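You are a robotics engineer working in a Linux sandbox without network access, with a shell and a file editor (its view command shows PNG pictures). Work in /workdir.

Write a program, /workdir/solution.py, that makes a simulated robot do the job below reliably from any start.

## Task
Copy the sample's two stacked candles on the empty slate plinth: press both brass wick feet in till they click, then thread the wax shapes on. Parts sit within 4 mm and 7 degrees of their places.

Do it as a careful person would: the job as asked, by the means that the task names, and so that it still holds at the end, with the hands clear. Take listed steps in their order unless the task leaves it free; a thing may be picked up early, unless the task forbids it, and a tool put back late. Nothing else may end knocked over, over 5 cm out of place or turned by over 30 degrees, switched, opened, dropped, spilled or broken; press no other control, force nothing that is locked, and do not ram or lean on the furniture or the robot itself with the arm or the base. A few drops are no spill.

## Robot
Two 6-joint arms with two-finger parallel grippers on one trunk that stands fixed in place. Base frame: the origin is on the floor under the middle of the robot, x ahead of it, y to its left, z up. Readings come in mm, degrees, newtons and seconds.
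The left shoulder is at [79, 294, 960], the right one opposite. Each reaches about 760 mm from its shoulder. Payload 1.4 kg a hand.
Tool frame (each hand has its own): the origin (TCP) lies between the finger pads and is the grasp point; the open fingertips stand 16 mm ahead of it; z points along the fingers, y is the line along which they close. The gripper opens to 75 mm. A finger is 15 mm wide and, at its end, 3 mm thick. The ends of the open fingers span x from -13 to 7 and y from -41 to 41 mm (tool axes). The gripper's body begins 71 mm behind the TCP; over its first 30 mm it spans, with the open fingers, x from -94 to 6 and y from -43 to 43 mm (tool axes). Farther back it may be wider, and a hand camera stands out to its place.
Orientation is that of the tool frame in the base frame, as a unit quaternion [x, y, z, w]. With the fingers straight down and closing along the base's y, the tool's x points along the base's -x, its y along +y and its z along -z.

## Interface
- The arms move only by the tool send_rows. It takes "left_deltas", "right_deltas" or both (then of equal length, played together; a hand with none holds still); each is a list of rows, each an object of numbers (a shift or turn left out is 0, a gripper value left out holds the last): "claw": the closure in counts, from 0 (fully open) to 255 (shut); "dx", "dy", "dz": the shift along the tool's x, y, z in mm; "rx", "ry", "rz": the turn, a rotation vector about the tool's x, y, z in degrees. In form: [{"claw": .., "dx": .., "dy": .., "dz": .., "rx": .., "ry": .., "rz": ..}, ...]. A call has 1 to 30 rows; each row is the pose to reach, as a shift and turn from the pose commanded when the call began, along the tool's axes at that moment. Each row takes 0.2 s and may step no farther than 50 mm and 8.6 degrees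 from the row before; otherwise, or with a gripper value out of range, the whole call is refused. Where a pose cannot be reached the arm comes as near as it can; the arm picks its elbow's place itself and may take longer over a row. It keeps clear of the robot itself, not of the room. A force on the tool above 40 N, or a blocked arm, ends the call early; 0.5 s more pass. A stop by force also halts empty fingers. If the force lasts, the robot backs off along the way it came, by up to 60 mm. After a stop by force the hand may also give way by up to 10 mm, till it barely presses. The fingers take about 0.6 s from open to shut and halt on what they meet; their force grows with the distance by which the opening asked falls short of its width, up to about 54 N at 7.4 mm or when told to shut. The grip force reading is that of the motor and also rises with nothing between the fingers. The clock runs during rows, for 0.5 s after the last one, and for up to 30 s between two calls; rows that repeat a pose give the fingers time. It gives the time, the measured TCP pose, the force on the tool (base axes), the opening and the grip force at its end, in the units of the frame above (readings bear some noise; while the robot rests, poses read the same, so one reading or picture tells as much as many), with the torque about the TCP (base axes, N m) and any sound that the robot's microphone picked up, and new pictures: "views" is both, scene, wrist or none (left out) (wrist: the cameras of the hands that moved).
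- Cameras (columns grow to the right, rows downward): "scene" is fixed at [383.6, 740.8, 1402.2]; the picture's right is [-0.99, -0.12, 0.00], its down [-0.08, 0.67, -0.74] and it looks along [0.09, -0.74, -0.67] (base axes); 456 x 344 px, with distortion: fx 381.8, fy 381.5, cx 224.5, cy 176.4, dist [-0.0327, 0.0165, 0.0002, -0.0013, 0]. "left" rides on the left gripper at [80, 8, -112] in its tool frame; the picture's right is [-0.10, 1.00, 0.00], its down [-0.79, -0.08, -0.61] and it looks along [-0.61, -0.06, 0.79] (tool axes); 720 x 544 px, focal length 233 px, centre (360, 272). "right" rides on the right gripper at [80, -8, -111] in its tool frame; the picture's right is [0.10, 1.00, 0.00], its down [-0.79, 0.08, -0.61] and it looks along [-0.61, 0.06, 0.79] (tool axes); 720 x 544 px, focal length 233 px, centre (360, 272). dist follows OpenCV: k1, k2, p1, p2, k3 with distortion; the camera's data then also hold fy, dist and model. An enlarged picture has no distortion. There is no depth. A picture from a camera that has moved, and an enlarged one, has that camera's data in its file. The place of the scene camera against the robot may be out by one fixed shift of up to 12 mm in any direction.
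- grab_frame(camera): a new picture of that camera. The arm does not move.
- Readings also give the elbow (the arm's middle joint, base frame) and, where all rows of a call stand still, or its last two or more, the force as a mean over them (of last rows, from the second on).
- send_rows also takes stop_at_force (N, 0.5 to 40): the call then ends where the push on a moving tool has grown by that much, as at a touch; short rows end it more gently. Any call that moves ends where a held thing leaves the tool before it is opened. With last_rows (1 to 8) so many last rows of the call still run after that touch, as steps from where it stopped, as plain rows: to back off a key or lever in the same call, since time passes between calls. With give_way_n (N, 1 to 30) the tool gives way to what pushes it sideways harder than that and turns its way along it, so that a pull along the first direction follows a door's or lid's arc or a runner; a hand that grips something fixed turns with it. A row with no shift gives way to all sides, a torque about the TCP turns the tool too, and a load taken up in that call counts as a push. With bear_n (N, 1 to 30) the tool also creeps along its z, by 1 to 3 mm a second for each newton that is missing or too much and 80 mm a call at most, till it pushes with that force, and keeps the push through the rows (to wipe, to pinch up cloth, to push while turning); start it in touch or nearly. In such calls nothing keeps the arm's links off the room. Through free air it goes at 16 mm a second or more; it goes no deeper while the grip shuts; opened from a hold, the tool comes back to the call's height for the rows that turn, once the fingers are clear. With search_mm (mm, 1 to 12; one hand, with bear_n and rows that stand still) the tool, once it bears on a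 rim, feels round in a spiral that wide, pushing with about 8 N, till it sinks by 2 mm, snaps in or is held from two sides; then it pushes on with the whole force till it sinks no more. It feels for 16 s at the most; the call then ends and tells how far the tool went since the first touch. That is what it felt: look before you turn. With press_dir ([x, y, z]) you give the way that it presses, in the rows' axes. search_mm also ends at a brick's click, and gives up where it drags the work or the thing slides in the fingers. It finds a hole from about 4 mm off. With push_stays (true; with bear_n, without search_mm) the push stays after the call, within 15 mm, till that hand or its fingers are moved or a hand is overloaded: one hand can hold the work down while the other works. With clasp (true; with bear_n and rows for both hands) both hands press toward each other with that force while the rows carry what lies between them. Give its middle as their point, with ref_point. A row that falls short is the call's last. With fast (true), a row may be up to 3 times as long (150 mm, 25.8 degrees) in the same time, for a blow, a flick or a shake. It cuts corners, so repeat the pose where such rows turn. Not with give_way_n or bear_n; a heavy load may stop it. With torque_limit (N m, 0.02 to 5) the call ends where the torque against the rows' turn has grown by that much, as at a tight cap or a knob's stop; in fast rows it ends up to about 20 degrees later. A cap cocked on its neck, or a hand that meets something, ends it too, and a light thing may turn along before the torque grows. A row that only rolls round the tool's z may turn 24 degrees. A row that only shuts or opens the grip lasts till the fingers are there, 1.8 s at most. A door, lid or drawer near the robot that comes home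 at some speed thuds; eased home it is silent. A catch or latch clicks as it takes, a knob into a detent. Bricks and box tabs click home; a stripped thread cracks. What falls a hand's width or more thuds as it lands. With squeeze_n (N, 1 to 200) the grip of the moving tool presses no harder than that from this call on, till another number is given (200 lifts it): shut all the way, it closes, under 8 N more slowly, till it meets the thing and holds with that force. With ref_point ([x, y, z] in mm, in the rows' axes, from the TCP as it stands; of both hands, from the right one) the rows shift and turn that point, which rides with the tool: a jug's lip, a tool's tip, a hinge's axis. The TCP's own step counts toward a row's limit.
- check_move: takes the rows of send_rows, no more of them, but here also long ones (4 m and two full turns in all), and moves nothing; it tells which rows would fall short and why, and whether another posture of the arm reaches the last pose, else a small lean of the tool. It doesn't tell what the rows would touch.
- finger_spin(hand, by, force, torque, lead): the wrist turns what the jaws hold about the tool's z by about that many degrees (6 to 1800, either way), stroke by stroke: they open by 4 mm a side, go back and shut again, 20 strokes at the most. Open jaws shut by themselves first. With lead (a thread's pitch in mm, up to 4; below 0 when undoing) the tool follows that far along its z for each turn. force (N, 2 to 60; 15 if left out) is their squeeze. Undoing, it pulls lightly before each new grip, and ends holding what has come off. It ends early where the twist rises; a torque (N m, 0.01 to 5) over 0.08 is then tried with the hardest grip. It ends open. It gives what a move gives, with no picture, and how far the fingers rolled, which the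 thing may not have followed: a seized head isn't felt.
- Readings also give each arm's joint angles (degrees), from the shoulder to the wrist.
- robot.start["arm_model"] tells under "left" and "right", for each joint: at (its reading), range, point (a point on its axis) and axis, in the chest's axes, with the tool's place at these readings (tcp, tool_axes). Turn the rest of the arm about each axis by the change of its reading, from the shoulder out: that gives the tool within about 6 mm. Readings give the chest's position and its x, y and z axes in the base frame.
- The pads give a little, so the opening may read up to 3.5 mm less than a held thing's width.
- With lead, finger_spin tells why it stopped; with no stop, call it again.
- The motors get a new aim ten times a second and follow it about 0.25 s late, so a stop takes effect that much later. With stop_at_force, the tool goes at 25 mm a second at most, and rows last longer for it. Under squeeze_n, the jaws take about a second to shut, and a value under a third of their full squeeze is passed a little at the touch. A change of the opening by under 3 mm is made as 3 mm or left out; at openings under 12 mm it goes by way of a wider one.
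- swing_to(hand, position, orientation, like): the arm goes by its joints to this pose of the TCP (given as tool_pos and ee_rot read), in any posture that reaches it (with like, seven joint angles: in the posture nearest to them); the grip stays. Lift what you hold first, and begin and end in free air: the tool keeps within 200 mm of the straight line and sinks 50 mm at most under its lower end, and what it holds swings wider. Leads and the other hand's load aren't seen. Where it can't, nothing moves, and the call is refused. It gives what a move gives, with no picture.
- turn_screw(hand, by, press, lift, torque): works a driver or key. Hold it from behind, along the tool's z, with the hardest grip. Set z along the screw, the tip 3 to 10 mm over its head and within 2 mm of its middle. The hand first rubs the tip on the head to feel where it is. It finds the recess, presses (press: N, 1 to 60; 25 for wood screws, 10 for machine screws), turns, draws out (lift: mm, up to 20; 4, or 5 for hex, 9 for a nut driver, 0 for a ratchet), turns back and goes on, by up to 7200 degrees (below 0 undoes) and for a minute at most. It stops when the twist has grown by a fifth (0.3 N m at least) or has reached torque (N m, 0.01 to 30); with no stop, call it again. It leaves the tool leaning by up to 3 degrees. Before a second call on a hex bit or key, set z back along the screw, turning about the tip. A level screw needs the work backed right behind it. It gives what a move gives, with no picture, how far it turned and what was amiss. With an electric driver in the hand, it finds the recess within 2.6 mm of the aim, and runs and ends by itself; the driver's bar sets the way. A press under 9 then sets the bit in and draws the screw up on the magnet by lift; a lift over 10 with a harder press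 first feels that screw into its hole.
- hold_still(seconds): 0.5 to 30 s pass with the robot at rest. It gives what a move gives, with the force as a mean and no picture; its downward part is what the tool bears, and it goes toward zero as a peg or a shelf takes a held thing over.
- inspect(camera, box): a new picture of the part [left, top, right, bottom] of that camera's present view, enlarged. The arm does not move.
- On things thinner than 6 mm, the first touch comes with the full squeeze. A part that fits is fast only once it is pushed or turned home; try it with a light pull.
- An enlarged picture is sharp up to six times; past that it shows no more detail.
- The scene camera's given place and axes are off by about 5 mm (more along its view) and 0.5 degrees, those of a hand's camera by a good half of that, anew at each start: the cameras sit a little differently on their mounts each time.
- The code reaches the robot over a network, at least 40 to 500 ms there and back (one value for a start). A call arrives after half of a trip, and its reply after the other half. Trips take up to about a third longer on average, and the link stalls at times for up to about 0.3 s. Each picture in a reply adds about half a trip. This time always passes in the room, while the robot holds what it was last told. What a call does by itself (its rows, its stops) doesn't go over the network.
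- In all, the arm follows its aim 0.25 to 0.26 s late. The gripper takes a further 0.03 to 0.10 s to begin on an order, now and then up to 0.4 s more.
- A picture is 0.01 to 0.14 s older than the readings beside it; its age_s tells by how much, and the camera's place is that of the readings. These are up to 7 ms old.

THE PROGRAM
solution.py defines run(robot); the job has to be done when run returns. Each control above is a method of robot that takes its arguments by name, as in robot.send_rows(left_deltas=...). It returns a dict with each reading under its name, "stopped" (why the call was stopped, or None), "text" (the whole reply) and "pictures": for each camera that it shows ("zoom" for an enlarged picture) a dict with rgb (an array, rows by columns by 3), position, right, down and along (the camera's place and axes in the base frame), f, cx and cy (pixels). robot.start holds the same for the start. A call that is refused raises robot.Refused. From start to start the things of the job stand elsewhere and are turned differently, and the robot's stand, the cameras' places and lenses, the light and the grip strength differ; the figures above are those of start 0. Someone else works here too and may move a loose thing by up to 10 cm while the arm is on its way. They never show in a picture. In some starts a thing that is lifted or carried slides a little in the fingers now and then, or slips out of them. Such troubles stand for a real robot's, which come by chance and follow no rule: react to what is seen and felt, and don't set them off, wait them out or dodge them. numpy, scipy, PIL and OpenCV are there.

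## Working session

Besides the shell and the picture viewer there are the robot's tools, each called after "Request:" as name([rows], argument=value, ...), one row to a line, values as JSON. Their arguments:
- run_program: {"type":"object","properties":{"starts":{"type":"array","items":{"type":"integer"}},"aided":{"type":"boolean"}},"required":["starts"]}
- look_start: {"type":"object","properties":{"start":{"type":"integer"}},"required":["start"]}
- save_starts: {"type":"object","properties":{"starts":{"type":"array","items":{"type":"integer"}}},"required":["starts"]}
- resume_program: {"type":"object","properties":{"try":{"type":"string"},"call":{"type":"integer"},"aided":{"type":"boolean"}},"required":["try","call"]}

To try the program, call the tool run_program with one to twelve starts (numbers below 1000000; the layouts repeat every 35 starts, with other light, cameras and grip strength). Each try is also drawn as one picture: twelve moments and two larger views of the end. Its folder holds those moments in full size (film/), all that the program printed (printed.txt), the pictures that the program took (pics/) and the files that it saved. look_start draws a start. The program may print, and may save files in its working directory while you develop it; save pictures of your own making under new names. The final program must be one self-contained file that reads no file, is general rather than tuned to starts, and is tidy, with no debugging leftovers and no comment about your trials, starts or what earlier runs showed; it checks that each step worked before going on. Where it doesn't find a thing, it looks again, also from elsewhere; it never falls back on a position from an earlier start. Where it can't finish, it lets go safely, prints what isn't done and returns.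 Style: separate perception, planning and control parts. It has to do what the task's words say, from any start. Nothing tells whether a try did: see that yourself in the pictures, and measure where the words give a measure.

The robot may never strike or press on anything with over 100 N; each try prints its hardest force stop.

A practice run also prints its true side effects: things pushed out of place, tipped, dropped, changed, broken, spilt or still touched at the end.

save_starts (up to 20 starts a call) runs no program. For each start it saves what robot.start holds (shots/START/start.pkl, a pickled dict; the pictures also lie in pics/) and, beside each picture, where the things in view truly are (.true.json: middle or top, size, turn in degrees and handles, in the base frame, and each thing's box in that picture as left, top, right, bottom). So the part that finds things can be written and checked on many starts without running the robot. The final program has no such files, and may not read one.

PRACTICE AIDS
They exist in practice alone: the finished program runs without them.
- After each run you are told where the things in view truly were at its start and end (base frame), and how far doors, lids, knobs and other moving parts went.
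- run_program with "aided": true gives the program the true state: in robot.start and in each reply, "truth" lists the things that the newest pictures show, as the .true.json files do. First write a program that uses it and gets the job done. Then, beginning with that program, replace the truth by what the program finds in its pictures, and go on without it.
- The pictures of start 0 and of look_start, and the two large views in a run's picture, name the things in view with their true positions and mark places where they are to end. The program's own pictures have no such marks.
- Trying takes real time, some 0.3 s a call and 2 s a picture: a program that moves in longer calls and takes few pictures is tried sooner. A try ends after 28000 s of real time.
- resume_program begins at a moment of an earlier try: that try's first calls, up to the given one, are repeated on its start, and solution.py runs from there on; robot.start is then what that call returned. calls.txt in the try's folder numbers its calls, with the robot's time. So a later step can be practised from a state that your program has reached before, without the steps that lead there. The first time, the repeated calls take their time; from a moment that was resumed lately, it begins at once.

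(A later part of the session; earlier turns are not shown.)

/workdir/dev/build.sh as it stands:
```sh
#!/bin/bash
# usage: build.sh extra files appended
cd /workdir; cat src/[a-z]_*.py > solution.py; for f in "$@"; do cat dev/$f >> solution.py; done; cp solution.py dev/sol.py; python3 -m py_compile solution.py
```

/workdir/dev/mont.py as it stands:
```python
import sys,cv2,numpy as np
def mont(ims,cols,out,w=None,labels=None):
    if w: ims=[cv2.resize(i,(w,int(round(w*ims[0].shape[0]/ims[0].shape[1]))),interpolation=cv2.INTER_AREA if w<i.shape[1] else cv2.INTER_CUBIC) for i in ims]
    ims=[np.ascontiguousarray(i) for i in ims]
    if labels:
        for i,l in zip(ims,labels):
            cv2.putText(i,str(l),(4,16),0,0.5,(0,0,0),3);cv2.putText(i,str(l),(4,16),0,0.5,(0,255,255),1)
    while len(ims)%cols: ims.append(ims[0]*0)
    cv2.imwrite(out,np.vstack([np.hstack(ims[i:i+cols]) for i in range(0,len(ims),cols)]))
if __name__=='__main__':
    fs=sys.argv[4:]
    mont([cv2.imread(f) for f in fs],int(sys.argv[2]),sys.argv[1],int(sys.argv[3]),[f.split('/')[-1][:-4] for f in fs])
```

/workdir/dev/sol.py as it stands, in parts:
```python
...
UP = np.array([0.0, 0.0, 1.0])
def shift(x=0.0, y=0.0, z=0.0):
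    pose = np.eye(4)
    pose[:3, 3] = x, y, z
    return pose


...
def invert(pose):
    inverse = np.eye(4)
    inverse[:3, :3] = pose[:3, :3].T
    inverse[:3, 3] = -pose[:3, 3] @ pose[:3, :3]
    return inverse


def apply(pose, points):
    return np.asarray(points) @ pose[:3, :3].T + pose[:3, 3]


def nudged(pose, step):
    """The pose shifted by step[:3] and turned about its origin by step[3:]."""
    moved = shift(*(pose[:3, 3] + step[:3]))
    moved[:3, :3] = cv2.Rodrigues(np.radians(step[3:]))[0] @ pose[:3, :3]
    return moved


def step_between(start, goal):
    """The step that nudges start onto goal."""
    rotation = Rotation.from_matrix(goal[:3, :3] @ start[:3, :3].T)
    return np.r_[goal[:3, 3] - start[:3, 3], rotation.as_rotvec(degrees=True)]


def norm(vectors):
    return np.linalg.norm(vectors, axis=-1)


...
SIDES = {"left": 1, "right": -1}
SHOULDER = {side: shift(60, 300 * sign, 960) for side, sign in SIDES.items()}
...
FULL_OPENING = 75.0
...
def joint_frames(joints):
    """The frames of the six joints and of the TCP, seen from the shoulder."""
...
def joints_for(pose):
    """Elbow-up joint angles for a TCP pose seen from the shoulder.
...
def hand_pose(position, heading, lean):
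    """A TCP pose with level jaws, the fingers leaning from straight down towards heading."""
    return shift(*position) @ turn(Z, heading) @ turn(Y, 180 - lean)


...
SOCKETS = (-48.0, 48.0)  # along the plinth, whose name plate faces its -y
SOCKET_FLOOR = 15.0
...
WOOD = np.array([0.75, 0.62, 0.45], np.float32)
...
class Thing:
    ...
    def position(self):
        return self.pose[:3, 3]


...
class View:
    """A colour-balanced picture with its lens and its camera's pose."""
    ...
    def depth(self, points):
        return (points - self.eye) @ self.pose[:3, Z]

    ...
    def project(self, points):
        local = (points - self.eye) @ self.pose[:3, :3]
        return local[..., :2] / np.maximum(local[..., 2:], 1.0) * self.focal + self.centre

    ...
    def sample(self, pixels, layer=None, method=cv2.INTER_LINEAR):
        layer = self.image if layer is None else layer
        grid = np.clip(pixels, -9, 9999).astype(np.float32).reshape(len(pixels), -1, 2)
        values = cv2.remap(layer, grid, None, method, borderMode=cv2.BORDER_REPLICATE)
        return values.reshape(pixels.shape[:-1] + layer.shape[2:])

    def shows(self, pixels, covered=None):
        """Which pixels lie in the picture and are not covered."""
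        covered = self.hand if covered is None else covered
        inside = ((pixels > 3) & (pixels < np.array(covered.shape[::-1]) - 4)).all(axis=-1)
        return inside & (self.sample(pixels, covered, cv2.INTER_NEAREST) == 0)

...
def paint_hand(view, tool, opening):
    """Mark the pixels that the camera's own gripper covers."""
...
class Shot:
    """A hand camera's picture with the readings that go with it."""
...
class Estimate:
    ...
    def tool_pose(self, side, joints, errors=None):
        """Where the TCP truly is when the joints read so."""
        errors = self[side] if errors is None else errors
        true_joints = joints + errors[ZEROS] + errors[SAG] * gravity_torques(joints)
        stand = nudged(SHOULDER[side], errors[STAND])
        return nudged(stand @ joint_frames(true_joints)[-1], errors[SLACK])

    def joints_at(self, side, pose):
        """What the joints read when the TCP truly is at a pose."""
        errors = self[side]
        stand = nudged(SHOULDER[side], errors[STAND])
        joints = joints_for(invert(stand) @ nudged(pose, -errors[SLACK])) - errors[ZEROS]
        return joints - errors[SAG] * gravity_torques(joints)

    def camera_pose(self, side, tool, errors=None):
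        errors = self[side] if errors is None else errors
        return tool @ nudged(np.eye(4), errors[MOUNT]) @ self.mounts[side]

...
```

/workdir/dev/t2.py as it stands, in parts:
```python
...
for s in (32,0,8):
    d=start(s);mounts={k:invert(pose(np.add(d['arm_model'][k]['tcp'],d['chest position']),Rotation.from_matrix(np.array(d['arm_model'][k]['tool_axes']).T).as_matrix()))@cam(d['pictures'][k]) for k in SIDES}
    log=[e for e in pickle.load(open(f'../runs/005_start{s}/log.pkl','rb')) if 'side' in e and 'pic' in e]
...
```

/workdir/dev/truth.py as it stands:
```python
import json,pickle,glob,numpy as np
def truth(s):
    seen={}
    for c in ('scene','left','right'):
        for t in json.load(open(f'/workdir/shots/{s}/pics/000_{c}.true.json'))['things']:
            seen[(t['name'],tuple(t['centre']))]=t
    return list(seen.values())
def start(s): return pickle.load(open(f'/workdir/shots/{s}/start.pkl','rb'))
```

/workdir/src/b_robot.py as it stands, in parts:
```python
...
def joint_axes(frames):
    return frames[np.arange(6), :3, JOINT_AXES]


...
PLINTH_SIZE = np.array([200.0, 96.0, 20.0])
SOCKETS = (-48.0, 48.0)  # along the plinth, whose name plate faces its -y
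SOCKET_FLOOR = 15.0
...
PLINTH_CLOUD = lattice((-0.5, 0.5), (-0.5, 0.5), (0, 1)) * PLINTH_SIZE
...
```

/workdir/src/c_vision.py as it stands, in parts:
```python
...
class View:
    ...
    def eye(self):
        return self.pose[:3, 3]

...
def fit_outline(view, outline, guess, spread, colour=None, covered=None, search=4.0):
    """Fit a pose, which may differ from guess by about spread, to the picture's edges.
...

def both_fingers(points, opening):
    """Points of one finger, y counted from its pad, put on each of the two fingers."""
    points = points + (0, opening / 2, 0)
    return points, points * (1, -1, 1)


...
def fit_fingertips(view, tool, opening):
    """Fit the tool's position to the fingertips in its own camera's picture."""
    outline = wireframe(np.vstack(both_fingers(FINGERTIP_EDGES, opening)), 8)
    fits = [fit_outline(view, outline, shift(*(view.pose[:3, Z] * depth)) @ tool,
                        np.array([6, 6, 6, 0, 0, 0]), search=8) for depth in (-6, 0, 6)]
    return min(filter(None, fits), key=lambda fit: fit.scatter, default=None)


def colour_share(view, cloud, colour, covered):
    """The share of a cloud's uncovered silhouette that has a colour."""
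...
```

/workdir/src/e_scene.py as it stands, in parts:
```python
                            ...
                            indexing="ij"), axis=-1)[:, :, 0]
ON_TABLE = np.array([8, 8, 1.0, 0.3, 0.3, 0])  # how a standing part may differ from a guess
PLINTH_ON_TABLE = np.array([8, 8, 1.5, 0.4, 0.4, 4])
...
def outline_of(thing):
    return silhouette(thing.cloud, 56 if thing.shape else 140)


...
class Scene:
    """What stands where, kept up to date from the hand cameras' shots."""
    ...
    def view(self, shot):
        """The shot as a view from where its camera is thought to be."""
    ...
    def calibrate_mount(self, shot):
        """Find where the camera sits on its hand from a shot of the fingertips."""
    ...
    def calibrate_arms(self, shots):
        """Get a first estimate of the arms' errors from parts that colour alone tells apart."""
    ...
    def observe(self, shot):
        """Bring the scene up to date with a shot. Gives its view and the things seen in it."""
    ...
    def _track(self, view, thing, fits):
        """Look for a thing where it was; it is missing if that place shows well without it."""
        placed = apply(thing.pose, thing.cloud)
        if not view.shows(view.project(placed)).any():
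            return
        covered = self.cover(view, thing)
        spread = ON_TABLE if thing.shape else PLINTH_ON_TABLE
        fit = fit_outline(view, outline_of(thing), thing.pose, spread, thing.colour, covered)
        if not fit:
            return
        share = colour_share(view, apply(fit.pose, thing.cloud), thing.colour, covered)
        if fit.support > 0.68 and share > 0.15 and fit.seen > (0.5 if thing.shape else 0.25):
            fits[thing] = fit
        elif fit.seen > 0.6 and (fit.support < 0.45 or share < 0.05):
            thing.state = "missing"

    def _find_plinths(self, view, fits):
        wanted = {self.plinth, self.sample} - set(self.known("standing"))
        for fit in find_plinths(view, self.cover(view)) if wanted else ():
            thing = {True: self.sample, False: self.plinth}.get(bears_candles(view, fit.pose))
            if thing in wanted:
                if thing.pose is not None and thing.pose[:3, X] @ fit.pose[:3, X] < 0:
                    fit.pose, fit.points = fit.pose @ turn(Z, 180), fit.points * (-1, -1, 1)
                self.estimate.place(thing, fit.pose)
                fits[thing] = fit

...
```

View /workdir/start0/pics/000_scene.png

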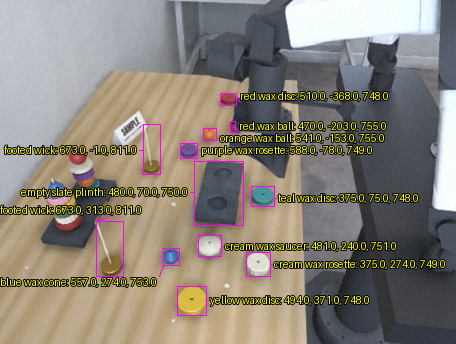

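```bash
cd /workdir && python3 - <<'EOF'
import re
p='src/e_scene.py';s=open(p).read()
old=s[s.index("        fit = fit_outline(view, outline_of(thing), thing.pose, spread, thing.colour, covered)\n"):s.index("    def _find_plinths")]
new='''        fit = best_fit(fit_outline(view, outline_of(thing), thing.pose, spread, thing.colour,
                                   covered, search) for search in (1.5, 4))
        if not fit:
            return
        share = colour_share(view, apply(fit.pose, thing.cloud), thing.colour, covered)
        if fit.support > 0.68 and share > 0.15 and fit.seen > (0.5 if thing.shape else 0.25):
            fits[thing] = fit
        elif fit.seen > 0.6 and fit.support < (0.7 if share < 0.05 else 0.45):
            thing.state = "missing"

'''
open(p,'w').write(s.replace(old,new))
p='src/c_vision.py';s=open(p).read()
s=s.replace('''def both_fingers(''','''def best_fit(fits):
    return min(filter(None, fits), key=lambda fit: fit.scatter, default=None)


def both_fingers(''')
s=s.replace('''    fits = [fit_outline(view, outline, shift(*(view.pose[:3, Z] * depth)) @ tool,
                        np.array([6, 6, 6, 0, 0, 0]), search=8) for depth in (-6, 0, 6)]
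    return min(filter(None, fits), key=lambda fit: fit.scatter, default=None)
''','''    return best_fit(fit_outline(view, outline, shift(*(view.pose[:3, Z] * depth)) @ tool,
                                np.array([6, 6, 6, 0, 0, 0]), search=8) for depth in (-6, 0, 6))
''')
open(p,'w').write(s)
EOF
cat > src/h_control.py <<'EOF'
# ======================================================================================
# Control
# ======================================================================================

ROW_SHIFT, ROW_TURN, MOST_ROWS = 45.0, 8.0, 30
HEADING_PLAY = 0.11  # backlash of the first joint, to either side
WIDE_BOX = [90, 0, 630, 408]


def pose_from(position, axes):
    pose = shift(*position)
    pose[:3, :3] = Rotation.from_matrix(np.transpose(axes)).as_matrix()
    return pose


def camera_reading(picture):
    return pose_from(picture["position"], [picture[axis] for axis in ("right", "down", "along")])


def camera_mount(start, side):
    """The pose of a hand's camera in its tool frame, as the robot gives it."""
    model = start["arm_model"][side]
    tool = pose_from(np.add(model["tcp"], start["chest position"]), model["tool_axes"])
    return invert(tool) @ camera_reading(start["pictures"][side])


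def subdivide(start, poses, pace):
    """Poses filled in so that no step is longer than pace or turns more than a row may."""
    path = []
    for before, pose in zip([start, *poses], poses):
        step = step_between(before, pose)
        count = max(math.ceil(max(norm(step[:3]) / pace, norm(step[3:]) / ROW_TURN)), 1)
        path += [nudged(before, step * (i + 1) / count) for i in range(count)]
    return path


class Arm:
    """One arm with its gripper and camera, moved in true poses."""

    def __init__(self, robot, side, estimate):
        self.robot, self.side, self.estimate = robot, side, estimate
        self.joints = None
        self._note(robot.start)
        self.aim = self.reading  # the pose last commanded, as the robot reads poses
        self.trim = np.zeros(6)  # what the joints' aims need on top, against friction and load

    @property
    def pose(self):
        return self.estimate.tool_pose(self.side, self.joints)

    def _note(self, reply):
        axes = Rotation.from_quat(reply[f"{self.side}_ee_rot"]).as_matrix().T
        self._note_reading(pose_from(reply[f"{self.side}_tool_pos"], axes))
        self.opening = reply[f"{self.side}_gripper_width"]
        self.force = np.array(reply.get(f"{self.side}_mean force", reply[f"{self.side}_ft_force"]))

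    def _note_reading(self, reading):
        joints = joints_for(invert(SHOULDER[self.side]) @ reading)
        if self.joints is not None:
            joints[0] += np.clip(self.joints[0] - joints[0], -HEADING_PLAY, HEADING_PLAY)
        self.reading, self.joints = reading, joints

    def aim_for(self, pose):
        joints = self.estimate.joints_at(self.side, pose) + self.trim
        return SHOULDER[self.side] @ joint_frames(joints)[-1]

    def send(self, aims, pace=ROW_SHIFT, opening=None, **options):
        """Run through aims. Gives the robot's last reply."""
        aims = subdivide(self.aim, aims, pace)
        for first in range(0, len(aims), MOST_ROWS):
            rows = []
            for aim in aims[first:first + MOST_ROWS]:
                step = step_between(np.eye(4), invert(self.aim) @ aim)
                rows.append(dict(zip(("dx", "dy", "dz", "rx", "ry", "rz"), step.tolist())))
            if opening is not None:
                rows[0]["claw"] = round(255 * (1 - opening / FULL_OPENING))
            reply = self.robot.send_rows(**{f"{self.side}_deltas": rows}, **options)
            self._note(reply)
            self.aim = self.reading if reply["stopped"] else aim
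            if reply["stopped"]:
                break
        return reply

    def follow(self, poses, pace=ROW_SHIFT, rest=0, **options):
        aims = [self.aim_for(pose) for pose in poses]
        return self.send(aims + aims[-1:] * rest, pace, **options)

    def settle(self, goal, tolerance=0.7, tries=3):
        """Correct the pose until the TCP lies within tolerance of the goal."""
        for _ in range(tries):
            if norm((goal - self.pose)[:3, 3]) < tolerance:
                break
            self.trim += 0.8 * (self.estimate.joints_at(self.side, goal) - self.joints)
            self.follow([goal])
        return norm((goal - self.pose)[:3, 3])

    def shot(self, box=WIDE_BOX):
        picture = self.robot.inspect(camera=self.side, box=box)["pictures"]["zoom"]
        self._note_reading(camera_reading(picture) @ invert(self.estimate.mounts[self.side]))
        return Shot(self.side, self.joints, self.opening, picture)


EOF
cat > dev/x_common.py <<'EOF'
import pickle
np.set_printoptions(precision=2,suppress=True,linewidth=200)
SURVEY=[(270,150,1015,0,0),(300,430,1015,10,3),(480,380,1060,-10,18),(470,80,1060,0,18),(450,330,1050,-75,20),(430,130,1040,45,20)]
PARK=(230,540,1010,50,10)
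def mir(side,p):
    s=SIDES[side];return hand_pose((p[0],s*p[1],p[2]),s*p[3],p[4])
def travel(arm,goal,floor=950,**k):
    arm.trim[:]=0
    q0=joints_for(invert(SHOULDER[arm.side])@arm.pose);q1=joints_for(invert(SHOULDER[arm.side])@goal)
    floor=min(floor,arm.pose[2,3],goal[2,3]);n=2
    while 1:
        P=[SHOULDER[arm.side]@joint_frames(q0+(q1-q0)*(1-np.cos(np.pi*i/n))/2)[-1] for i in range(n+1)]
        S=np.array([step_between(a,b) for a,b in zip(P,P[1:])])
        if norm(S[:,:3]).max()<42 and norm(S[:,3:]).max()<7.5: break
        n+=1
    for p in P: p[2,3]=max(p[2,3],floor)
    return arm.follow(P[1:],rest=1,**k)
def setup(robot,sides=('right','left')):
    sc=Scene({s:camera_mount(robot.start,s) for s in SIDES});arms={s:Arm(robot,s,sc.estimate) for s in SIDES}
    shots=[]
    for s in SIDES: travel(arms[s],mir(s,PARK))
    for s in sides:
        a=arms[s];ok=False
        for p in SURVEY:
            travel(a,mir(s,p));shots.append(a.shot())
            ok=ok or sc.calibrate_mount(shots[-1])
        if s!=sides[-1]: travel(a,mir(s,PARK))
    sc.calibrate_arms(shots)
    for sh in shots: sc.observe(sh)
    print('not found',[x.name for x in sc.things if x.pose is None or x.state!='standing'])
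    return sc,arms,shots
def rep(tag,a,r,ref=None):
    extra={k:v for k,v in r.items() if not k.startswith(('left','right','chest','text','pictures','truth'))}
    print(tag,'pos',a.pose[:3,3] if ref is None else step_between(ref,a.pose),'F',a.force,'w',a.opening,extra)
def heading_to(side,p): 
    d=p[:2]-SHOULDER[side][:2,3];return math.degrees(math.atan2(d[1],d[0]))
EOF
cat > dev/x1.py <<'EOF'
def run(robot):
    sc,arms,shots=setup(robot,('left',));a=arms['left']
    w=max(sc.wicks,key=lambda t:t.position[1] if t.pose is not None else -999);print(w.position)
    h=heading_to('left',w.position);G=hand_pose(w.position+UP*90,h,45)
    def look(box=WIDE_BOX):
        sh=a.shot(box);shots.append(sh);return sc.observe(sh)
    travel(a,shift(z=60)@G@shift(z=-70));look()
    G=hand_pose(w.position+UP*90,h,45);a.follow([G@shift(z=-40)],20,opening=30);look();print(w.position)
    G=hand_pose(w.position+UP*90,h,45);r=a.follow([G],10);rep('at',a,r,G);print(a.settle(G));look()
    r=a.follow([G],rest=4,opening=0);rep('grip',a,r,G);print(r['text']);look()
    hold=invert(a.pose)@w.pose;w.state='held'
    r=a.follow([shift(z=130)@G],15,rest=1);rep('lift',a,r,G);shots.append(a.shot([0,0,720,544]))
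    S=max((sc.plinth.pose@shift(x,0,SOCKET_FLOOR) for x in SOCKETS),key=lambda p:p[1,3]);rel=invert(sc.plinth.pose)@S
    h=heading_to('left',S[:3,3])
    def goal():
        S=sc.plinth.pose@rel;P=hand_pose(S[:3,3],h,45);return shift(*(S-P@hold)[:3,3])@P
    travel(a,shift(z=110)@goal());look([0,0,720,544])
    a.follow([shift(z=15)@goal()],15);look([180,272,540,544]);P=goal();print(a.settle(shift(z=10)@P));look([180,272,540,544]);P=goal()
    for z in (6,3,0,-3,-6,-10,-15):
        r=a.follow([shift(z=z)@P],2,rest=2);rep(z,a,r,P)
    look([180,272,540,544])
    d=(a.aim[:3,:3].T@(a.reading[:3,:3]@a.pose[:3,:3].T)@-UP).tolist()
    r=a.send([a.aim]*10,bear_n=15,press_dir=d);rep('bear',a,r,P);print(r['text'])
    look([180,272,540,544])
    r=a.send([a.aim]*3);rep('still',a,r,P)
    r=a.send([a.aim]*3,opening=30);rep('open',a,r,P);look([180,272,540,544])
    a.aim=a.reading
    a.follow([P@shift(z=-50)],10);look([90,136,630,544])
    pickle.dump((shots,sc.estimate.mounts),open('shots.pkl','wb')) if 0 else pickle.dump(([s.__dict__ for s in shots],sc.estimate.mounts),open('shots.pkl','wb'))
EOF
dev/build.sh x_common.py x1.py
```

```text
(no output)
```

Request:
run_program(starts=[0])

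```text
start 0: the program ran to its end; ended at 62 s after 50 calls; force stops 0; side effects: none; picture: runs/007_start0/film.png
truly, at the start (base frame, mm): empty slate plinth middle [480.0, 70.0, 750.0], turned -90.0 degrees; red wax disc middle [510.0, -368.0, 748.0], turned -58.0 degrees; cream wax rosette middle [375.0, 274.0, 749.0], turned -124.0 degrees; green wax saucer middle [348.0, -302.0, 751.0], turned 148.0 degrees; yellow wax disc middle [494.0, 371.0, 748.0], turned 165.0 degrees; pink wax rosette middle [354.0, -57.0, 749.0], turned -65.0 degrees; blue wax cone middle [557.0, 274.0, 753.0], turned 159.0 degrees; teal wax disc middle [375.0, 75.0, 748.0], turned 88.0 degrees; orange wax ball middle [541.0, -153.0, 755.0], turned -56.0 degrees; purple wax rosette middle [588.0, -78.0, 749.0], turned -62.0 degrees; cream wax saucer middle [481.0, 240.0, 751.0], turned -34.0 degrees; red wax ball middle [470.0, -203.0, 755.0], turned 51.0 degrees; footed wick middle [673.0, 313.0, 811.0], turned 148.0 degrees; footed wick middle [673.0, -1.0, 811.0], turned -89.0 degrees
truly, at the end (base frame, mm): empty slate plinth middle [480.0, 70.0, 750.0], turned -90.0 degrees; red wax disc middle [510.0, -368.0, 748.0], turned -58.0 degrees; cream wax rosette middle [375.0, 274.0, 749.0], turned -124.0 degrees; green wax saucer middle [348.0, -302.0, 751.0], turned 148.0 degrees; yellow wax disc middle [494.0, 371.0, 748.0], turned 165.0 degrees; pink wax rosette middle [354.0, -57.0, 749.0], turned -65.0 degrees; blue wax cone middle [557.0, 274.0, 753.0], turned 159.0 degrees; teal wax disc middle [375.0, 75.0, 748.0], turned 88.0 degrees; orange wax ball middle [541.0, -153.0, 755.0], turned -56.0 degrees; purple wax rosette middle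 [588.0, -78.0, 749.0], turned -62.0 degrees; cream wax saucer middle [481.0, 240.0, 751.0], turned -34.0 degrees; red wax ball middle [470.0, -203.0, 755.0], turned 51.0 degrees; footed wick middle [673.0, 313.0, 811.0], turned 148.0 degrees; footed wick middle [673.0, -1.0, 811.0], turned -89.0 degrees
ipper_width: 74.9
right_gripper_force: 0.0
right_joint angles: [-54.5, 5.2, 0.0, 90.9, 73.3, 89.3, -4.5]
right_elbow: [86.0, -336.0, 1223.1]
left joints allow a turn about the tool's z of: [120.0, -120.0]
chest position: [0.0, -0.0, 960.0]
chest axes: [[1.0, 0.0, 0.0], [0.0, 1.0, 0.0], [0.0, 0.0, 1.0]]
lift pos [-250.28   -9.3   153.69   -0.23    0.31   -0.16] F [-0.9  0.7  0.1] w 0.0 {'stopped': None, 't': 37.6}
104.37089325435777
6 pos [-31.93  47.69 101.93  -1.26   9.68  11.88] F [ 0.01  0.12 -0.36] w 0.0 {'stopped': None, 't': 47.0}
3 pos [-33.3   49.16 104.02  -1.13   9.77  11.92] F [ 0.15 -0.18 -0.36] w 0.0 {'stopped': None, 't': 48.4}
0 pos [-34.69  51.17 108.02  -1.14   9.66  11.92] F [-0.26 -0.28 -0.22] w 0.0 {'stopped': None, 't': 49.8}
-3 pos [-36.6   51.72 111.81  -1.12   9.76  11.92] F [ 0.07 -0.2  -0.71] w 0.0 {'stopped': None, 't': 51.2}
-6 pos [-38.01  52.12 115.62  -1.14   9.65  11.95] F [ 0.13 -0.3  -0.7 ] w 0.0 {'stopped': None, 't': 52.6}
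-10 pos [-39.71  53.66 119.7   -1.11   9.75  11.92] F [-0.05 -0.31 -0.47] w 0.0 {'stopped': None, 't': 54.3}
-15 pos [-41.32  55.16 126.1   -1.1    9.75  11.92] F [ 0.26 -0.05 -0.11] w 0.0 {'stopped': None, 't': 56.1}
bear pos [-53.44  54.1  113.58  -1.49   9.45  11.9 ] F [0.42 0.49 0.78] w 0.0 {'stopped': None, 't': 57.9}
t: 57.9
left_tool_pos: [208.7, 255.3, 988.5]
left_ee_rot: [0.068, 0.952, -0.067, 0.292]
left_ft_force: [-0.2, -0.4, -0.4]
left_mean force: [0.42, 0.49, 0.78]
left_moment: [-0.01, -0.05, 0.03]
left_gripper_width: 0.0
left_gripper_force: 36.8
left_joint angles: [12.6, -50.7, 0.0, 135.1, 60.8, 87.5, 5.2]
left_elbow: [-120.0, 339.8, 1126.9]
left hand out of reach, approached as far as the arm can: row 4 (row 4: the arm would meet the robot's body; short by 0.0 mm and 0.0 degrees)
right_tool_pos: [230.1, -541.3, 1012.4]
right_ee_rot: [0.421, 0.902, -0.04, 0.084]
right_ft_force: [0.8, 0.4, -0.8]
right_mean force: [0.34, -0.18, -0.02]
right_moment: [0.02, -0.01, 0.01]
right_gripper_width: 74.9
right_gripper_force: 0.0
right_joint angles: [-54.5, 5.2, 0.0, 90.9, 73.3, 89.3, -4.5]
right_elbow: [86.0, -336.0, 1223.1]
left joints allow a turn about the tool's z of: [0.0, -120.0]
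chest position: [0.0, -0.0, 960.0]
chest axes: [[1.0, 0.0, 0.0], [0.0, 1.0, 0.0], [0.0, 0.0, 1.0]]
still pos [-53.61  53.31 113.58  -1.37   9.43  11.74] F [ 0.17 -0.07  0.18] w 0.0 {'stopped': None, 't': 59.5}
open pos [-53.93  53.83 113.69  -1.52   9.2   11.69] F [ 0.12 -0.24  0.35] w 29.9 {'stopped': None, 't': 60.9}
```

```bash
cd /workdir && head -12 runs/007_start0/printed.txt | cut -c1-250; cut -c1-200 runs/007_start0/calls.txt | sed -n 12,24p
```

```text
not found ['pink rosette']
[684.7  306.41 740.  ]
[684.33 306.07 740.  ]
at pos [-237.21   -1.52   99.49    0.6    30.61    3.07] F [-0.9  0.2  0.8] w 30.4 {'stopped': None, 't': 29.2}
239.7601236296249
grip pos [-237.79   -6.55   32.3    -0.12    0.     -0.07] F [-0.1  -0.3   0.32] w 0.0 {'stopped': None, 't': 34.6}
t: 34.6
left_tool_pos: [440.0, 300.5, 858.3]
left_ee_rot: [-0.018, 0.929, -0.001, 0.369]
left_ft_force: [0.0, 0.7, 0.3]
left_mean force: [-0.1, -0.3, 0.32]
left_moment: [-0.02, -0.01, -0.03]
12 20.0 s inspect
13 20.9 s send_rows
14 21.0 s inspect
15 25.3 s send_rows
16 25.4 s inspect
17 27.4 s send_rows
18 27.5 s inspect
19 29.2 s send_rows
20 30.6 s send_rows
21 31.6 s send_rows
22 32.6 s send_rows
23 32.7 s inspect
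24 34.6 s send_rows
```

```bash
cd /workdir/dev && python3 - <<'EOF'
from sol import *
sh,m=pickle.load(open('../runs/007_start0/shots.pkl','rb'))
for s in sh[:10]:
    print(s['joints'],(SHOULDER['left']@joint_frames(s['joints'])[-1])[:3,3])
for p in SURVEY: print(joints_for(invert(SHOULDER['left'])@mir('left',p)))
from truth import *
print(start(0)['arm_model']['left'])
EOF
```

```text
[-30.44   5.26  90.69  83.37   0.01 -30.43] [ 272.01  149.53 1016.43]
[26.2   6.38 88.62 81.23  0.77 16.19] [ 299.9   429.22 1018.06]
[15.35 28.53 48.86 87.97  5.   19.37] [ 438.81  404.02 1060.41]
[-5.33 29.66 49.38 88.23 -2.31 -7.68] [ 448.61  264.58 1050.79]
[-0.62 29.09 51.23 87.75 -2.01 -3.51] [ 446.48  298.98 1046.9 ]
[-0.62 29.06 51.16 87.9  -2.8  -7.47] [ 446.29  298.27 1047.31]
[ 0.07 30.46 49.59 87.99 -2.32 -4.47] [ 451.66  303.8  1044.81]
[ 0.38 20.5  83.28 64.49 -2.34 -4.24] [430.57 305.97 962.98]
[  0.19   6.76 135.58  -5.5   -0.73  -1.76] [440.59 302.04 859.52]
[  0.11   6.71 135.74  -5.72  -0.6   -1.96] [440.43 300.98 859.38]
[-30.56   5.4   90.97  83.64  -0.   -30.56]
[26.36  7.2  88.5  81.42  0.84 16.34]
[11.25 38.72 32.25 92.18  6.43 20.29]
[-28.78  50.54  13.76  99.8   -8.56 -27.59]
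[ 6.65 31.43 46.49 99.06 19.78 81.12]
[-26.75  32.94  46.66  93.91 -18.95 -70.67]
{'at': [18.85, 17.5, 0.0, 88.77, 73.95, 89.82, 18.92], 'range': [[-148.0, 173.0], [-88.0, 118.0], [0.0, 0.0], [2.0, 175.0], [-88.0, 88.0], [2.0, 178.0], [-118.0, 118.0]], 'point': [[60.0, 300.0, -40.9], [78.9, 293.5, 0.0], [78.9, 293.5, 0.0], [154.0, 267.9, 251.8], [392.5, 186.5, 240.7], [429.7, 173.8, 166.6], [392.1, 186.5, 131.4]], 'axis': [[0.0, 0.0, -1.0], [0.323, 0.9464, 0.0], [0.0, 0.0, 0.0], [0.323, 0.9464, 0.0], [0.323, 0.9464, 0.0], [0.9464, -0.323, -0.0038], [0.0046, 0.0017, 1.0]], 'slides': [False, False, False, False, False, False, False], 'tcp': [347.5, 186.2, 0.6], 'tool_axes': [[-1.0, -0.0012, 0.0046], [-0.0012, 1.0, -0.0017], [-0.0046, -0.0017, -1.0]]}
```

```bash
cd /workdir/dev && cat > surv.py <<'EOF'
from sol import *
from truth import *
d=start(0);M=camera_mount(d,'left')
P=np.array([t['centre'][:2] for s in range(35) for t in truth(s) if 'wax' in t['name'] or 'wick' in t['name'] or 'empty' in t['name']])
S=np.array([t['centre'][:2] for s in range(35) for t in truth(s) if 'sample' in t['name'] and 'sign' not in t['name']]);print(set(t['name'] for s in range(35) for t in truth(s)));print(S.min(0),S.max(0))
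P=np.vstack([P,P*[1,-1]]);P=np.c_[P,np.full(len(P),750)]
wt=np.clip((P[:,1]+150)/200,0,1)
C=[];V=[]
for j1 in range(-60,61,15):
 for j2,j3 in ((0,90),(10,78),(20,66),(32,52),(40,45)):
  for j4 in (65,78):
   for j5 in (-15,0,15):
    for j6 in range(-100,101,25):
        q=np.array([j1,j2,j3,j4,j5,j6]);T=SHOULDER['left']@joint_frames(q)[-1]
        if T[2,3]<975: continue
        v=View(dict(rgb=np.zeros((136,180,3)),f=310/4,cx=90,cy=272*4/3/4),WOOD,T@M);paint_hand(v,T,75)
        ok=np.ones(len(P),bool)
        for o in ((30,0,0),(-30,0,0),(0,30,0),(0,-30,0)): ok&=v.shows(v.project(P+o))&(v.depth(P+o)>30)
        dist=norm(P-v.eye);el=(v.eye[2]-750)/dist
        # shelf occlusion
        k=(865-750)/(v.eye[2]-750);ok&=(P[:,0]-30+(v.eye[0]-P[:,0]+30)*k>165)
        C.append(q);V.append(ok*np.clip((el-0.6)/0.2,0,1)*0.75)
V=np.array(V);pick=[]
for it in range(30):
    if len(pick)==6: pick.pop(0)
    miss=wt*np.prod([1-V[i] for i in pick],axis=0) if pick else wt
    pick.append(int(np.argmax(V@miss)))
miss=np.prod([1-V[i] for i in pick],axis=0);both=miss[:len(P)//2]*miss[len(P)//2:];print(both.mean(),np.sort(both)[-5:])
for i in sorted(pick): print(C[i],(SHOULDER['left']@joint_frames(C[i])[-1])[:3,3],(V[i]>0.5).mean())
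EOF
python3 surv.py
```

```text
{'yellow wax disc', 'orange wax ball', 'finished sample', 'teal wax disc', 'red wax disc', 'blue wax cone', 'purple wax rosette', 'sample sign', 'cream wax saucer', 'pink wax rosette', 'footed wick', 'cream wax rosette', 'red wax ball', 'empty slate plinth', 'green wax saucer'}
[655.  26.] [711. 263.]
0.008468939928715821 [0.25 0.25 0.25 0.25 0.25]
[-45   0  90  65 -15 100] [ 379.08  100.98 1084.74] 0.5989795918367347
[-45   0  90  78 -15 100] [ 345.55  134.51 1067.05] 0.5867346938775511
[ -15    0   90   65   15 -100] [ 391.9   123.18 1084.74] 0.4959183673469388
[-15   0  90  78 -15 100] [ 390.04  299.46 1067.05] 0.3408163265306122
[-15   0  90  78  15 -50] [ 315.06  153.39 1057.15] 0.49183673469387756
[  0   0  90  78 -15 100] [ 378.94  384.9  1067.05] 0.2173469387755102
```

```bash
cd /workdir && python3 - <<'EOF'
p='dev/x_common.py';s=open(p).read()
s=s.replace(s[s.index('SURVEY=['):s.index('def travel')],'''SURVEY=[(20,5,92,78,0,20),(10,25,66,78,-12,95),(-30,25,66,76,-12,70),(-35,3,95,78,0,-35),(-25,25,66,78,12,-100),(-30,30,55,76,0,-25),(8,32,52,76,0,15)]
PARK=(70,0,92,75,0,0)
def mir(side,p):
    s=SIDES[side];return SHOULDER[side]@joint_frames(np.multiply(p,(s,1,1,1,s,s)))[-1]
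''')
s+='''
_send=Arm.send
def send(self,*a,**k):
    r=_send(self,*a,**k)
    for l in r['text'].split('\\n'):
        if not l.startswith(('left_','right_','t:','chest','left joints','right joints')): print('   TEXT',r['t'],l)
    return r
Arm.send=send
'''
open(p,'w').write(s)
p='dev/x1.py';s=open(p).read().replace(";print(r['text'])","");open(p,'w').write(s)
EOF
dev/build.sh x_common.py x1.py
```

```text
(no output)
```

Request:
run_program(starts=[0])

```text
start 0: the program ran to its end; ended at 83 s after 52 calls; force stops 0; side effects: none; picture: runs/008_start0/film.png
truly, at the start (base frame, mm): empty slate plinth middle [480.0, 70.0, 750.0], turned -90.0 degrees; red wax disc middle [510.0, -368.0, 748.0], turned -58.0 degrees; cream wax rosette middle [375.0, 274.0, 749.0], turned -124.0 degrees; green wax saucer middle [348.0, -302.0, 751.0], turned 148.0 degrees; yellow wax disc middle [494.0, 371.0, 748.0], turned 165.0 degrees; pink wax rosette middle [354.0, -57.0, 749.0], turned -65.0 degrees; blue wax cone middle [557.0, 274.0, 753.0], turned 159.0 degrees; teal wax disc middle [375.0, 75.0, 748.0], turned 88.0 degrees; orange wax ball middle [541.0, -153.0, 755.0], turned -56.0 degrees; purple wax rosette middle [588.0, -78.0, 749.0], turned -62.0 degrees; cream wax saucer middle [481.0, 240.0, 751.0], turned -34.0 degrees; red wax ball middle [470.0, -203.0, 755.0], turned 51.0 degrees; footed wick middle [673.0, 313.0, 811.0], turned 148.0 degrees; footed wick middle [673.0, -1.0, 811.0], turned -89.0 degrees
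truly, at the end (base frame, mm): empty slate plinth middle [480.0, 70.0, 750.0], turned -90.0 degrees; red wax disc middle [510.0, -368.0, 748.0], turned -58.0 degrees; cream wax rosette middle [375.0, 274.0, 749.0], turned -124.0 degrees; green wax saucer middle [348.0, -302.0, 751.0], turned 148.0 degrees; yellow wax disc middle [494.0, 371.0, 748.0], turned 165.0 degrees; pink wax rosette middle [354.0, -57.0, 749.0], turned -65.0 degrees; blue wax cone middle [557.0, 274.0, 753.0], turned 159.0 degrees; teal wax disc middle [375.0, 75.0, 748.0], turned 88.0 degrees; orange wax ball middle [541.0, -153.0, 755.0], turned -56.0 degrees; purple wax rosette middle [588.0, -78.0, 749.0], turned -62.0 degrees; cream wax saucer middle [481.0, 240.0, 751.0], turned -34.0 degrees; red wax ball middle [470.0, -203.0, 755.0], turned 51.0 degrees; footed wick middle [505.0, 104.0, 831.0], turned 143.0 degrees; footed wick middle [673.0, -1.0, 811.0], turned -89.0 degrees; finished sample middle [794.0, 174.0, 818.0], turned -92.0 degrees; sample sign middle [778.0, -143.0, 766.0], turned -109.0 degrees
not found []
[682.84 308.81 740.  ]
[682.05 308.63 740.  ]
at pos [-0.24  1.22  2.64  0.16 -0.28 -0.09] F [-2.4  0.6  0.5] w 30.4 {'stopped': None, 't': 47.2}
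1.0017066032901625
grip pos [-0.53  0.91 -1.9  -0.04  0.28  0.05] F [-1.03 -0.15  0.03] w 1.6 {'stopped': None, 't': 51.8}
lift pos [ -0.71   1.56 126.5   -0.07   0.64   0.16] F [0.5 0.  0.2] w 1.6 {'stopped': None, 't': 54.8}
4.299624505638895
6 pos [-1.27  0.77  5.37  0.23  0.4  -0.05] F [ 0.54 -0.17 -0.45] w 1.6 {'stopped': None, 't': 65.3}
3 pos [-0.39  0.18  5.39  0.07  0.17 -0.09] F [-0.26  0.01 -0.01] w 1.6 {'stopped': None, 't': 66.7}
0 pos [ 0.53  0.12  5.03 -0.   -0.19 -0.01] F [-0.2   0.49  0.8 ] w 1.6 {'stopped': None, 't': 68.1}
-3 pos [ 1.37 -0.35  4.76 -0.18 -0.52 -0.03] F [-0.19  0.05  0.24] w 1.6 {'stopped': None, 't': 69.5}
-6 pos [ 2.45 -0.95  4.6  -0.35 -0.85 -0.07] F [-1.19  1.33  3.32] w 1.6 {'stopped': None, 't': 71.0}
-10 pos [ 3.48 -1.16  4.44 -0.48 -1.24  0.01] F [-1.2   0.49  3.8 ] w 1.6 {'stopped': None, 't': 72.6}
-15 pos [ 7.68 -3.79  4.14 -1.13 -2.36 -0.22] F [-1.67  0.59  4.8 ] w 1.6 {'stopped': None, 't': 74.2}
bear pos [ 26.3  -12.03   3.52  -3.63  -7.92  -0.2 ] F [-3.59  0.87  9.23] w 1.8 {'stopped': None, 't': 77.2}
still pos [ 26.01 -13.24   3.59  -3.64  -7.92  -0.31] F [-4.26  1.1  10.49] w 1.8 {'stopped': None, 't': 78.7}
open pos [  5.48  -3.99 -31.99  -1.1   -1.93  -0.1 ] F [-0.65  0.07  2.21] w 29.6 {'stopped': None, 't': 80.1}
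```

```bash
cd /workdir/dev && ls ../runs/008_start0/pics/*.png | tail -12; python3 mont.py a.png 3 480 $(ls ../runs/008_start0/pics/*zoom.png | tail -10 | head -9)
```

```text
../runs/008_start0/pics/023_zoom.png
../runs/008_start0/pics/025_zoom.png
../runs/008_start0/pics/031_zoom.png
../runs/008_start0/pics/033_zoom.png
../runs/008_start0/pics/036_zoom.png
../runs/008_start0/pics/038_zoom.png
../runs/008_start0/pics/041_zoom.png
../runs/008_start0/pics/045_zoom.png
../runs/008_start0/pics/055_zoom.png
../runs/008_start0/pics/057_zoom.png
../runs/008_start0/pics/061_zoom.png
../runs/008_start0/pics/063_zoom.png
```

View /workdir/dev/a.png

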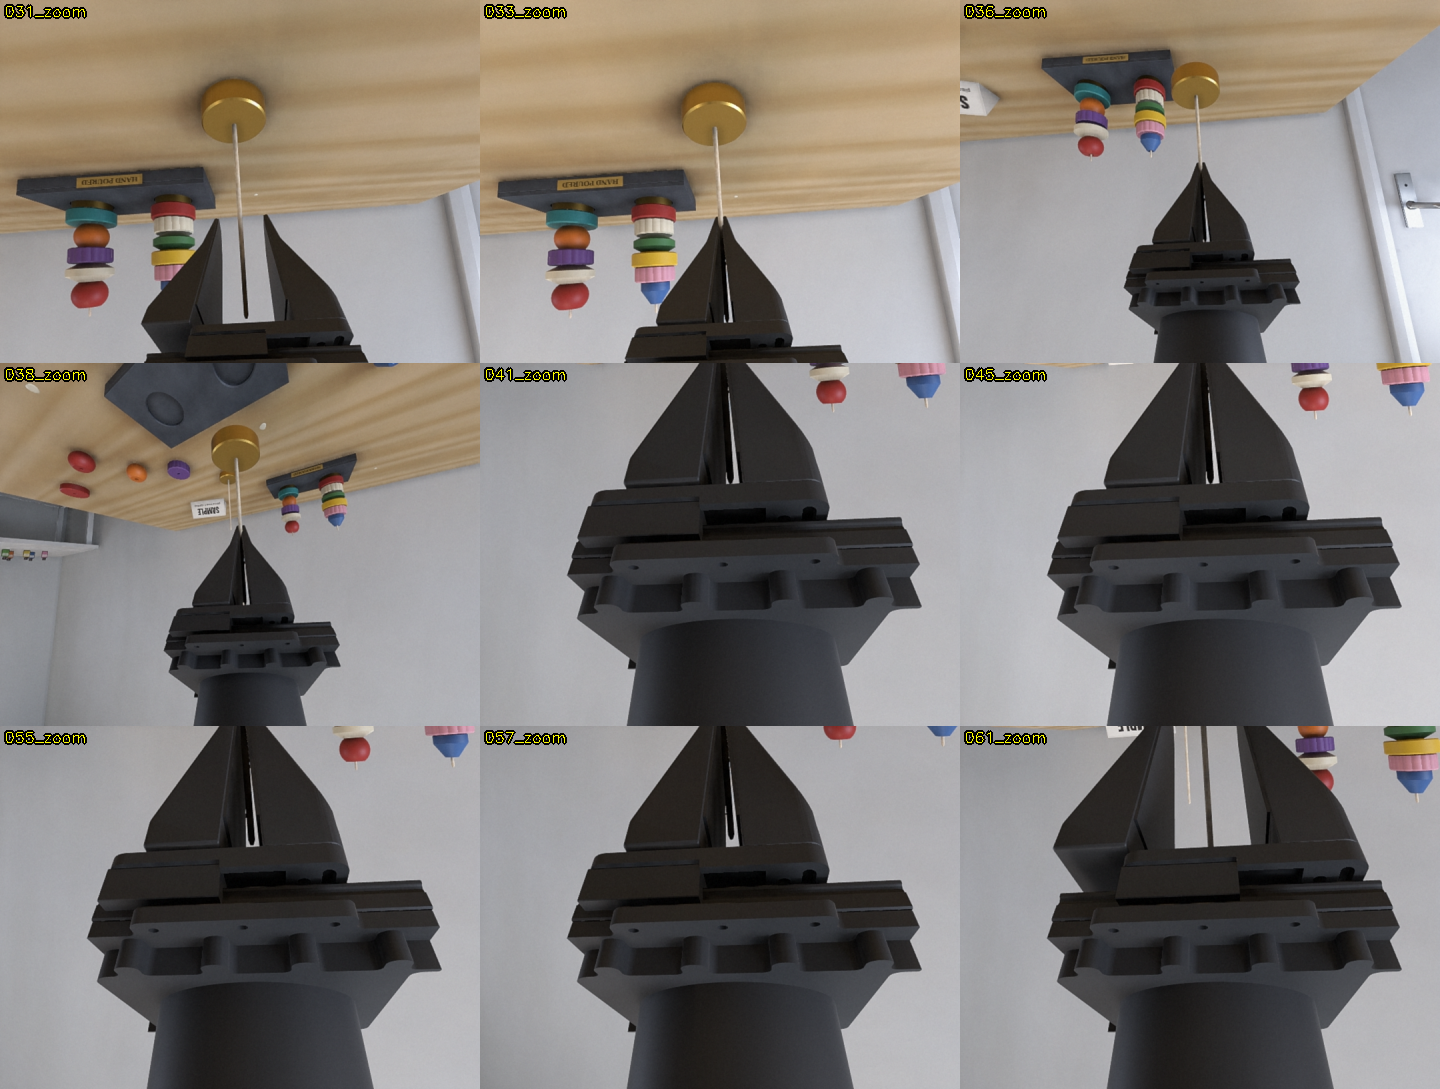

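```bash
cd /workdir/dev && cat > t3.py <<'EOF'
from sol import *
from mont import mont
sh,m=pickle.load(open('../runs/008_start0/shots.pkl','rb'));sh=[Shot(**s) for s in sh]
sc=Scene(m)
for s in sh[:1]: print(sc.calibrate_mount(s))
sc.calibrate_arms(sh[:7]);ims=[]
for i,s in enumerate(sh[:7]+sh[12:13]):
    v,f=sc.observe(s)
    if sc.plinth in f:
        g=np.stack(np.meshgrid(np.arange(-110,110,1/3),np.arange(-55,55,1/3),[20.]),-1)[:,:,0]
        im=(np.clip(v.sample(v.project(apply(sc.plinth.pose,g)),method=cv2.INTER_CUBIC)*1.8,0,1)*255).astype(np.uint8)[...,::-1].copy()
        for x in range(-100,101,10):
            for y in range(-40,41,10): cv2.circle(im,(330+3*x,165+3*y),1,(0,0,255) if x%50 or y else (0,255,0),-1)
        ims.append(im);print(i,apply(invert(sc.plinth.pose),v.eye))
mont(ims[:4],2,'a.png')
EOF
python3 t3.py
```

```text
True
0 [346.39 264.39 370.54]
1 [434.    44.49 424.67]
2 [156.48  45.17 409.85]
3 [ 67.41 307.82 368.15]
4 [-65.33 114.4  420.33]
5 [ 27.03 166.04 368.95]
6 [315.56 101.07 370.58]
7 [105.98 121.5  232.73]
```

View /workdir/dev/a.png

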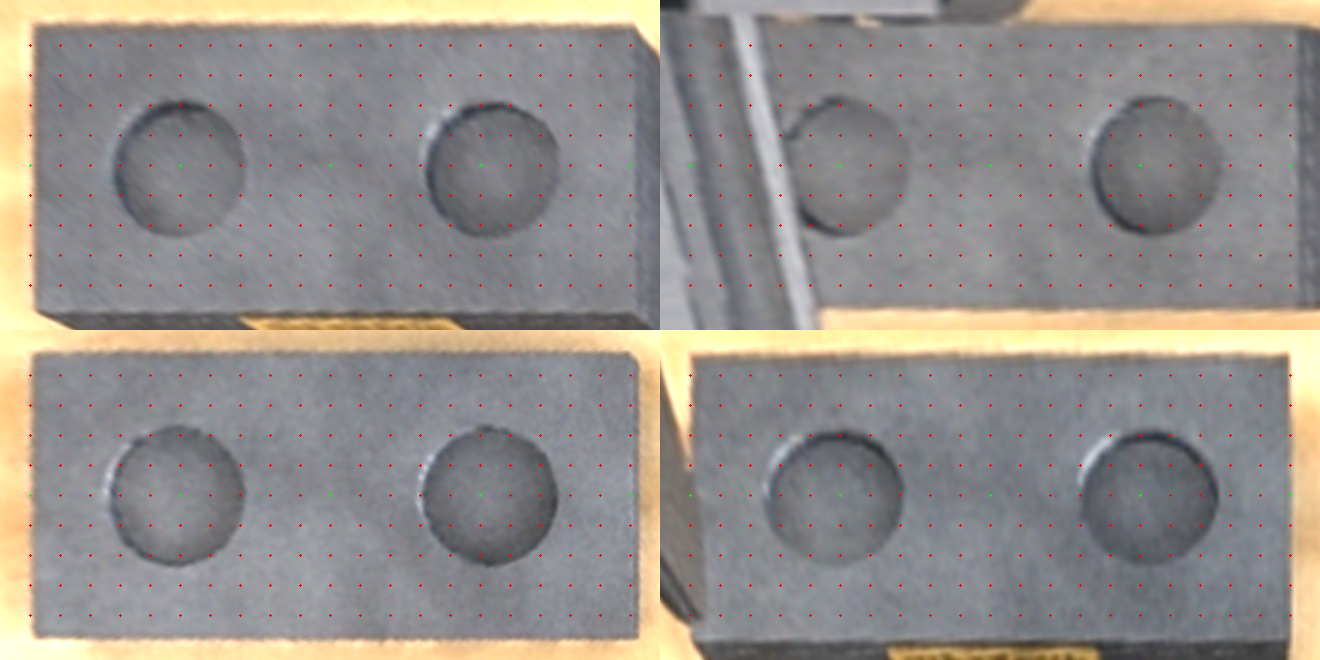

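```bash
cd /workdir && sed -i 's/^SOCKETS = (-48.0, 48.0)/SOCKETS = (-52.0, 52.0)/' src/b_robot.py && cat >> dev/x_common.py <<'EOF'
def box_round(a,pts,most=6):
    cam=a.estimate.camera_pose(a.side,a.pose);l=apply(invert(cam),pts);px=l[:,:2]/np.maximum(l[:,2:],10)*233+(360,272)
    lo,hi=np.clip(px.min(0),0,(720,544)),np.clip(px.max(0),0,(720,544));k=np.clip(((hi-lo)/(720,544)).max()*1.15,1/most,1)
    half=k*np.array([360,272]);c=np.clip((lo+hi)/2,half,np.array([720,544])-half)
    return [int(round(v)) for v in (*(c-half),*(c+half))]
def jac(q):
    F=joint_frames(q);ax=joint_axes(F)
    return np.hstack([np.cross(ax,F[6,:3,3]-F[:6,:3,3])/1000,ax]).T
def stiff(a,r):
    dq=joints_for(invert(SHOULDER[a.side])@a.aim)-joints_for(invert(SHOULDER[a.side])@a.reading)
    tau=-jac(a.joints).T@np.r_[a.force,r[a.side+'_moment']]
    print('    dq',dq,'tau',tau,'M',r[a.side+'_moment'])
def dump(sc,shots): pickle.dump(([s.__dict__ for s in shots],sc.estimate.mounts),open('shots.pkl','wb'))
EOF
cat > dev/x1.py <<'EOF'
def run(robot):
    sc,arms,shots=setup(robot,('left',));a=arms['left']
    w=max(sc.wicks,key=lambda t:t.position[1] if t.pose is not None else -999)
    h=heading_to('left',w.position);G=hand_pose(w.position+UP*50,h,45)
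    def look(box=WIDE_BOX):
        sh=a.shot(box);shots.append(sh);return sc.observe(sh)
    travel(a,shift(z=60)@G@shift(z=-90));look()
    G=hand_pose(w.position+UP*50,h,45);a.follow([G@shift(z=-40)],20,opening=30);look()
    G=hand_pose(w.position+UP*50,h,45);r=a.follow([G],10,rest=1);print(a.settle(G));look()
    r=a.follow([G],rest=4,opening=0);look()
    hold=invert(a.pose)@w.pose;w.state='held'
    r=a.follow([shift(z=130)@G],15,rest=1)
    S=max((sc.plinth.pose@shift(x,0,SOCKET_FLOOR) for x in SOCKETS),key=lambda p:p[1,3]);rel=invert(sc.plinth.pose)@S
    h=heading_to('left',S[:3,3])
    def goal():
        S=sc.plinth.pose@rel;P=hand_pose(S[:3,3],h,45);return shift(*(S-P@hold)[:3,3])@P
    pl=lambda: look(box_round(a,apply(sc.plinth.pose,PLINTH_CLOUD)))
    travel(a,shift(z=110)@goal());pl()
    a.follow([shift(z=15)@goal()],15,rest=1);w.pose=a.pose@hold;pl();P=goal();print(a.settle(shift(z=15)@P))
    for z in (8,4,0,-4):
        r=a.follow([shift(z=z)@P],2,rest=2);rep(z,a,r,P)
    pl();K=np.array([80,80,80,40,15,15]);t0=a.trim.copy();P=a.pose
    for F in (4,8,12,16,20,24,28):
        a.trim=t0+np.degrees(jac(a.joints)[:3].T@(-F*UP)/K)
        r=a.follow([P],3,rest=3);rep(F,a,r,P);stiff(a,r)
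        if 'click' in r['text'] or norm((a.pose-P)[:2,3])>8: break
    pl();a.trim=t0*0
    r=a.follow([P],6,rest=3);rep('rel',a,r,P);stiff(a,r)
    r=a.send([a.aim]*3,opening=30);rep('open',a,r,P);pl()
    a.follow([P@shift(z=-50)],10);pl()
    dump(sc,shots)
EOF
dev/build.sh x_common.py x1.py
```

```text
(no output)
```

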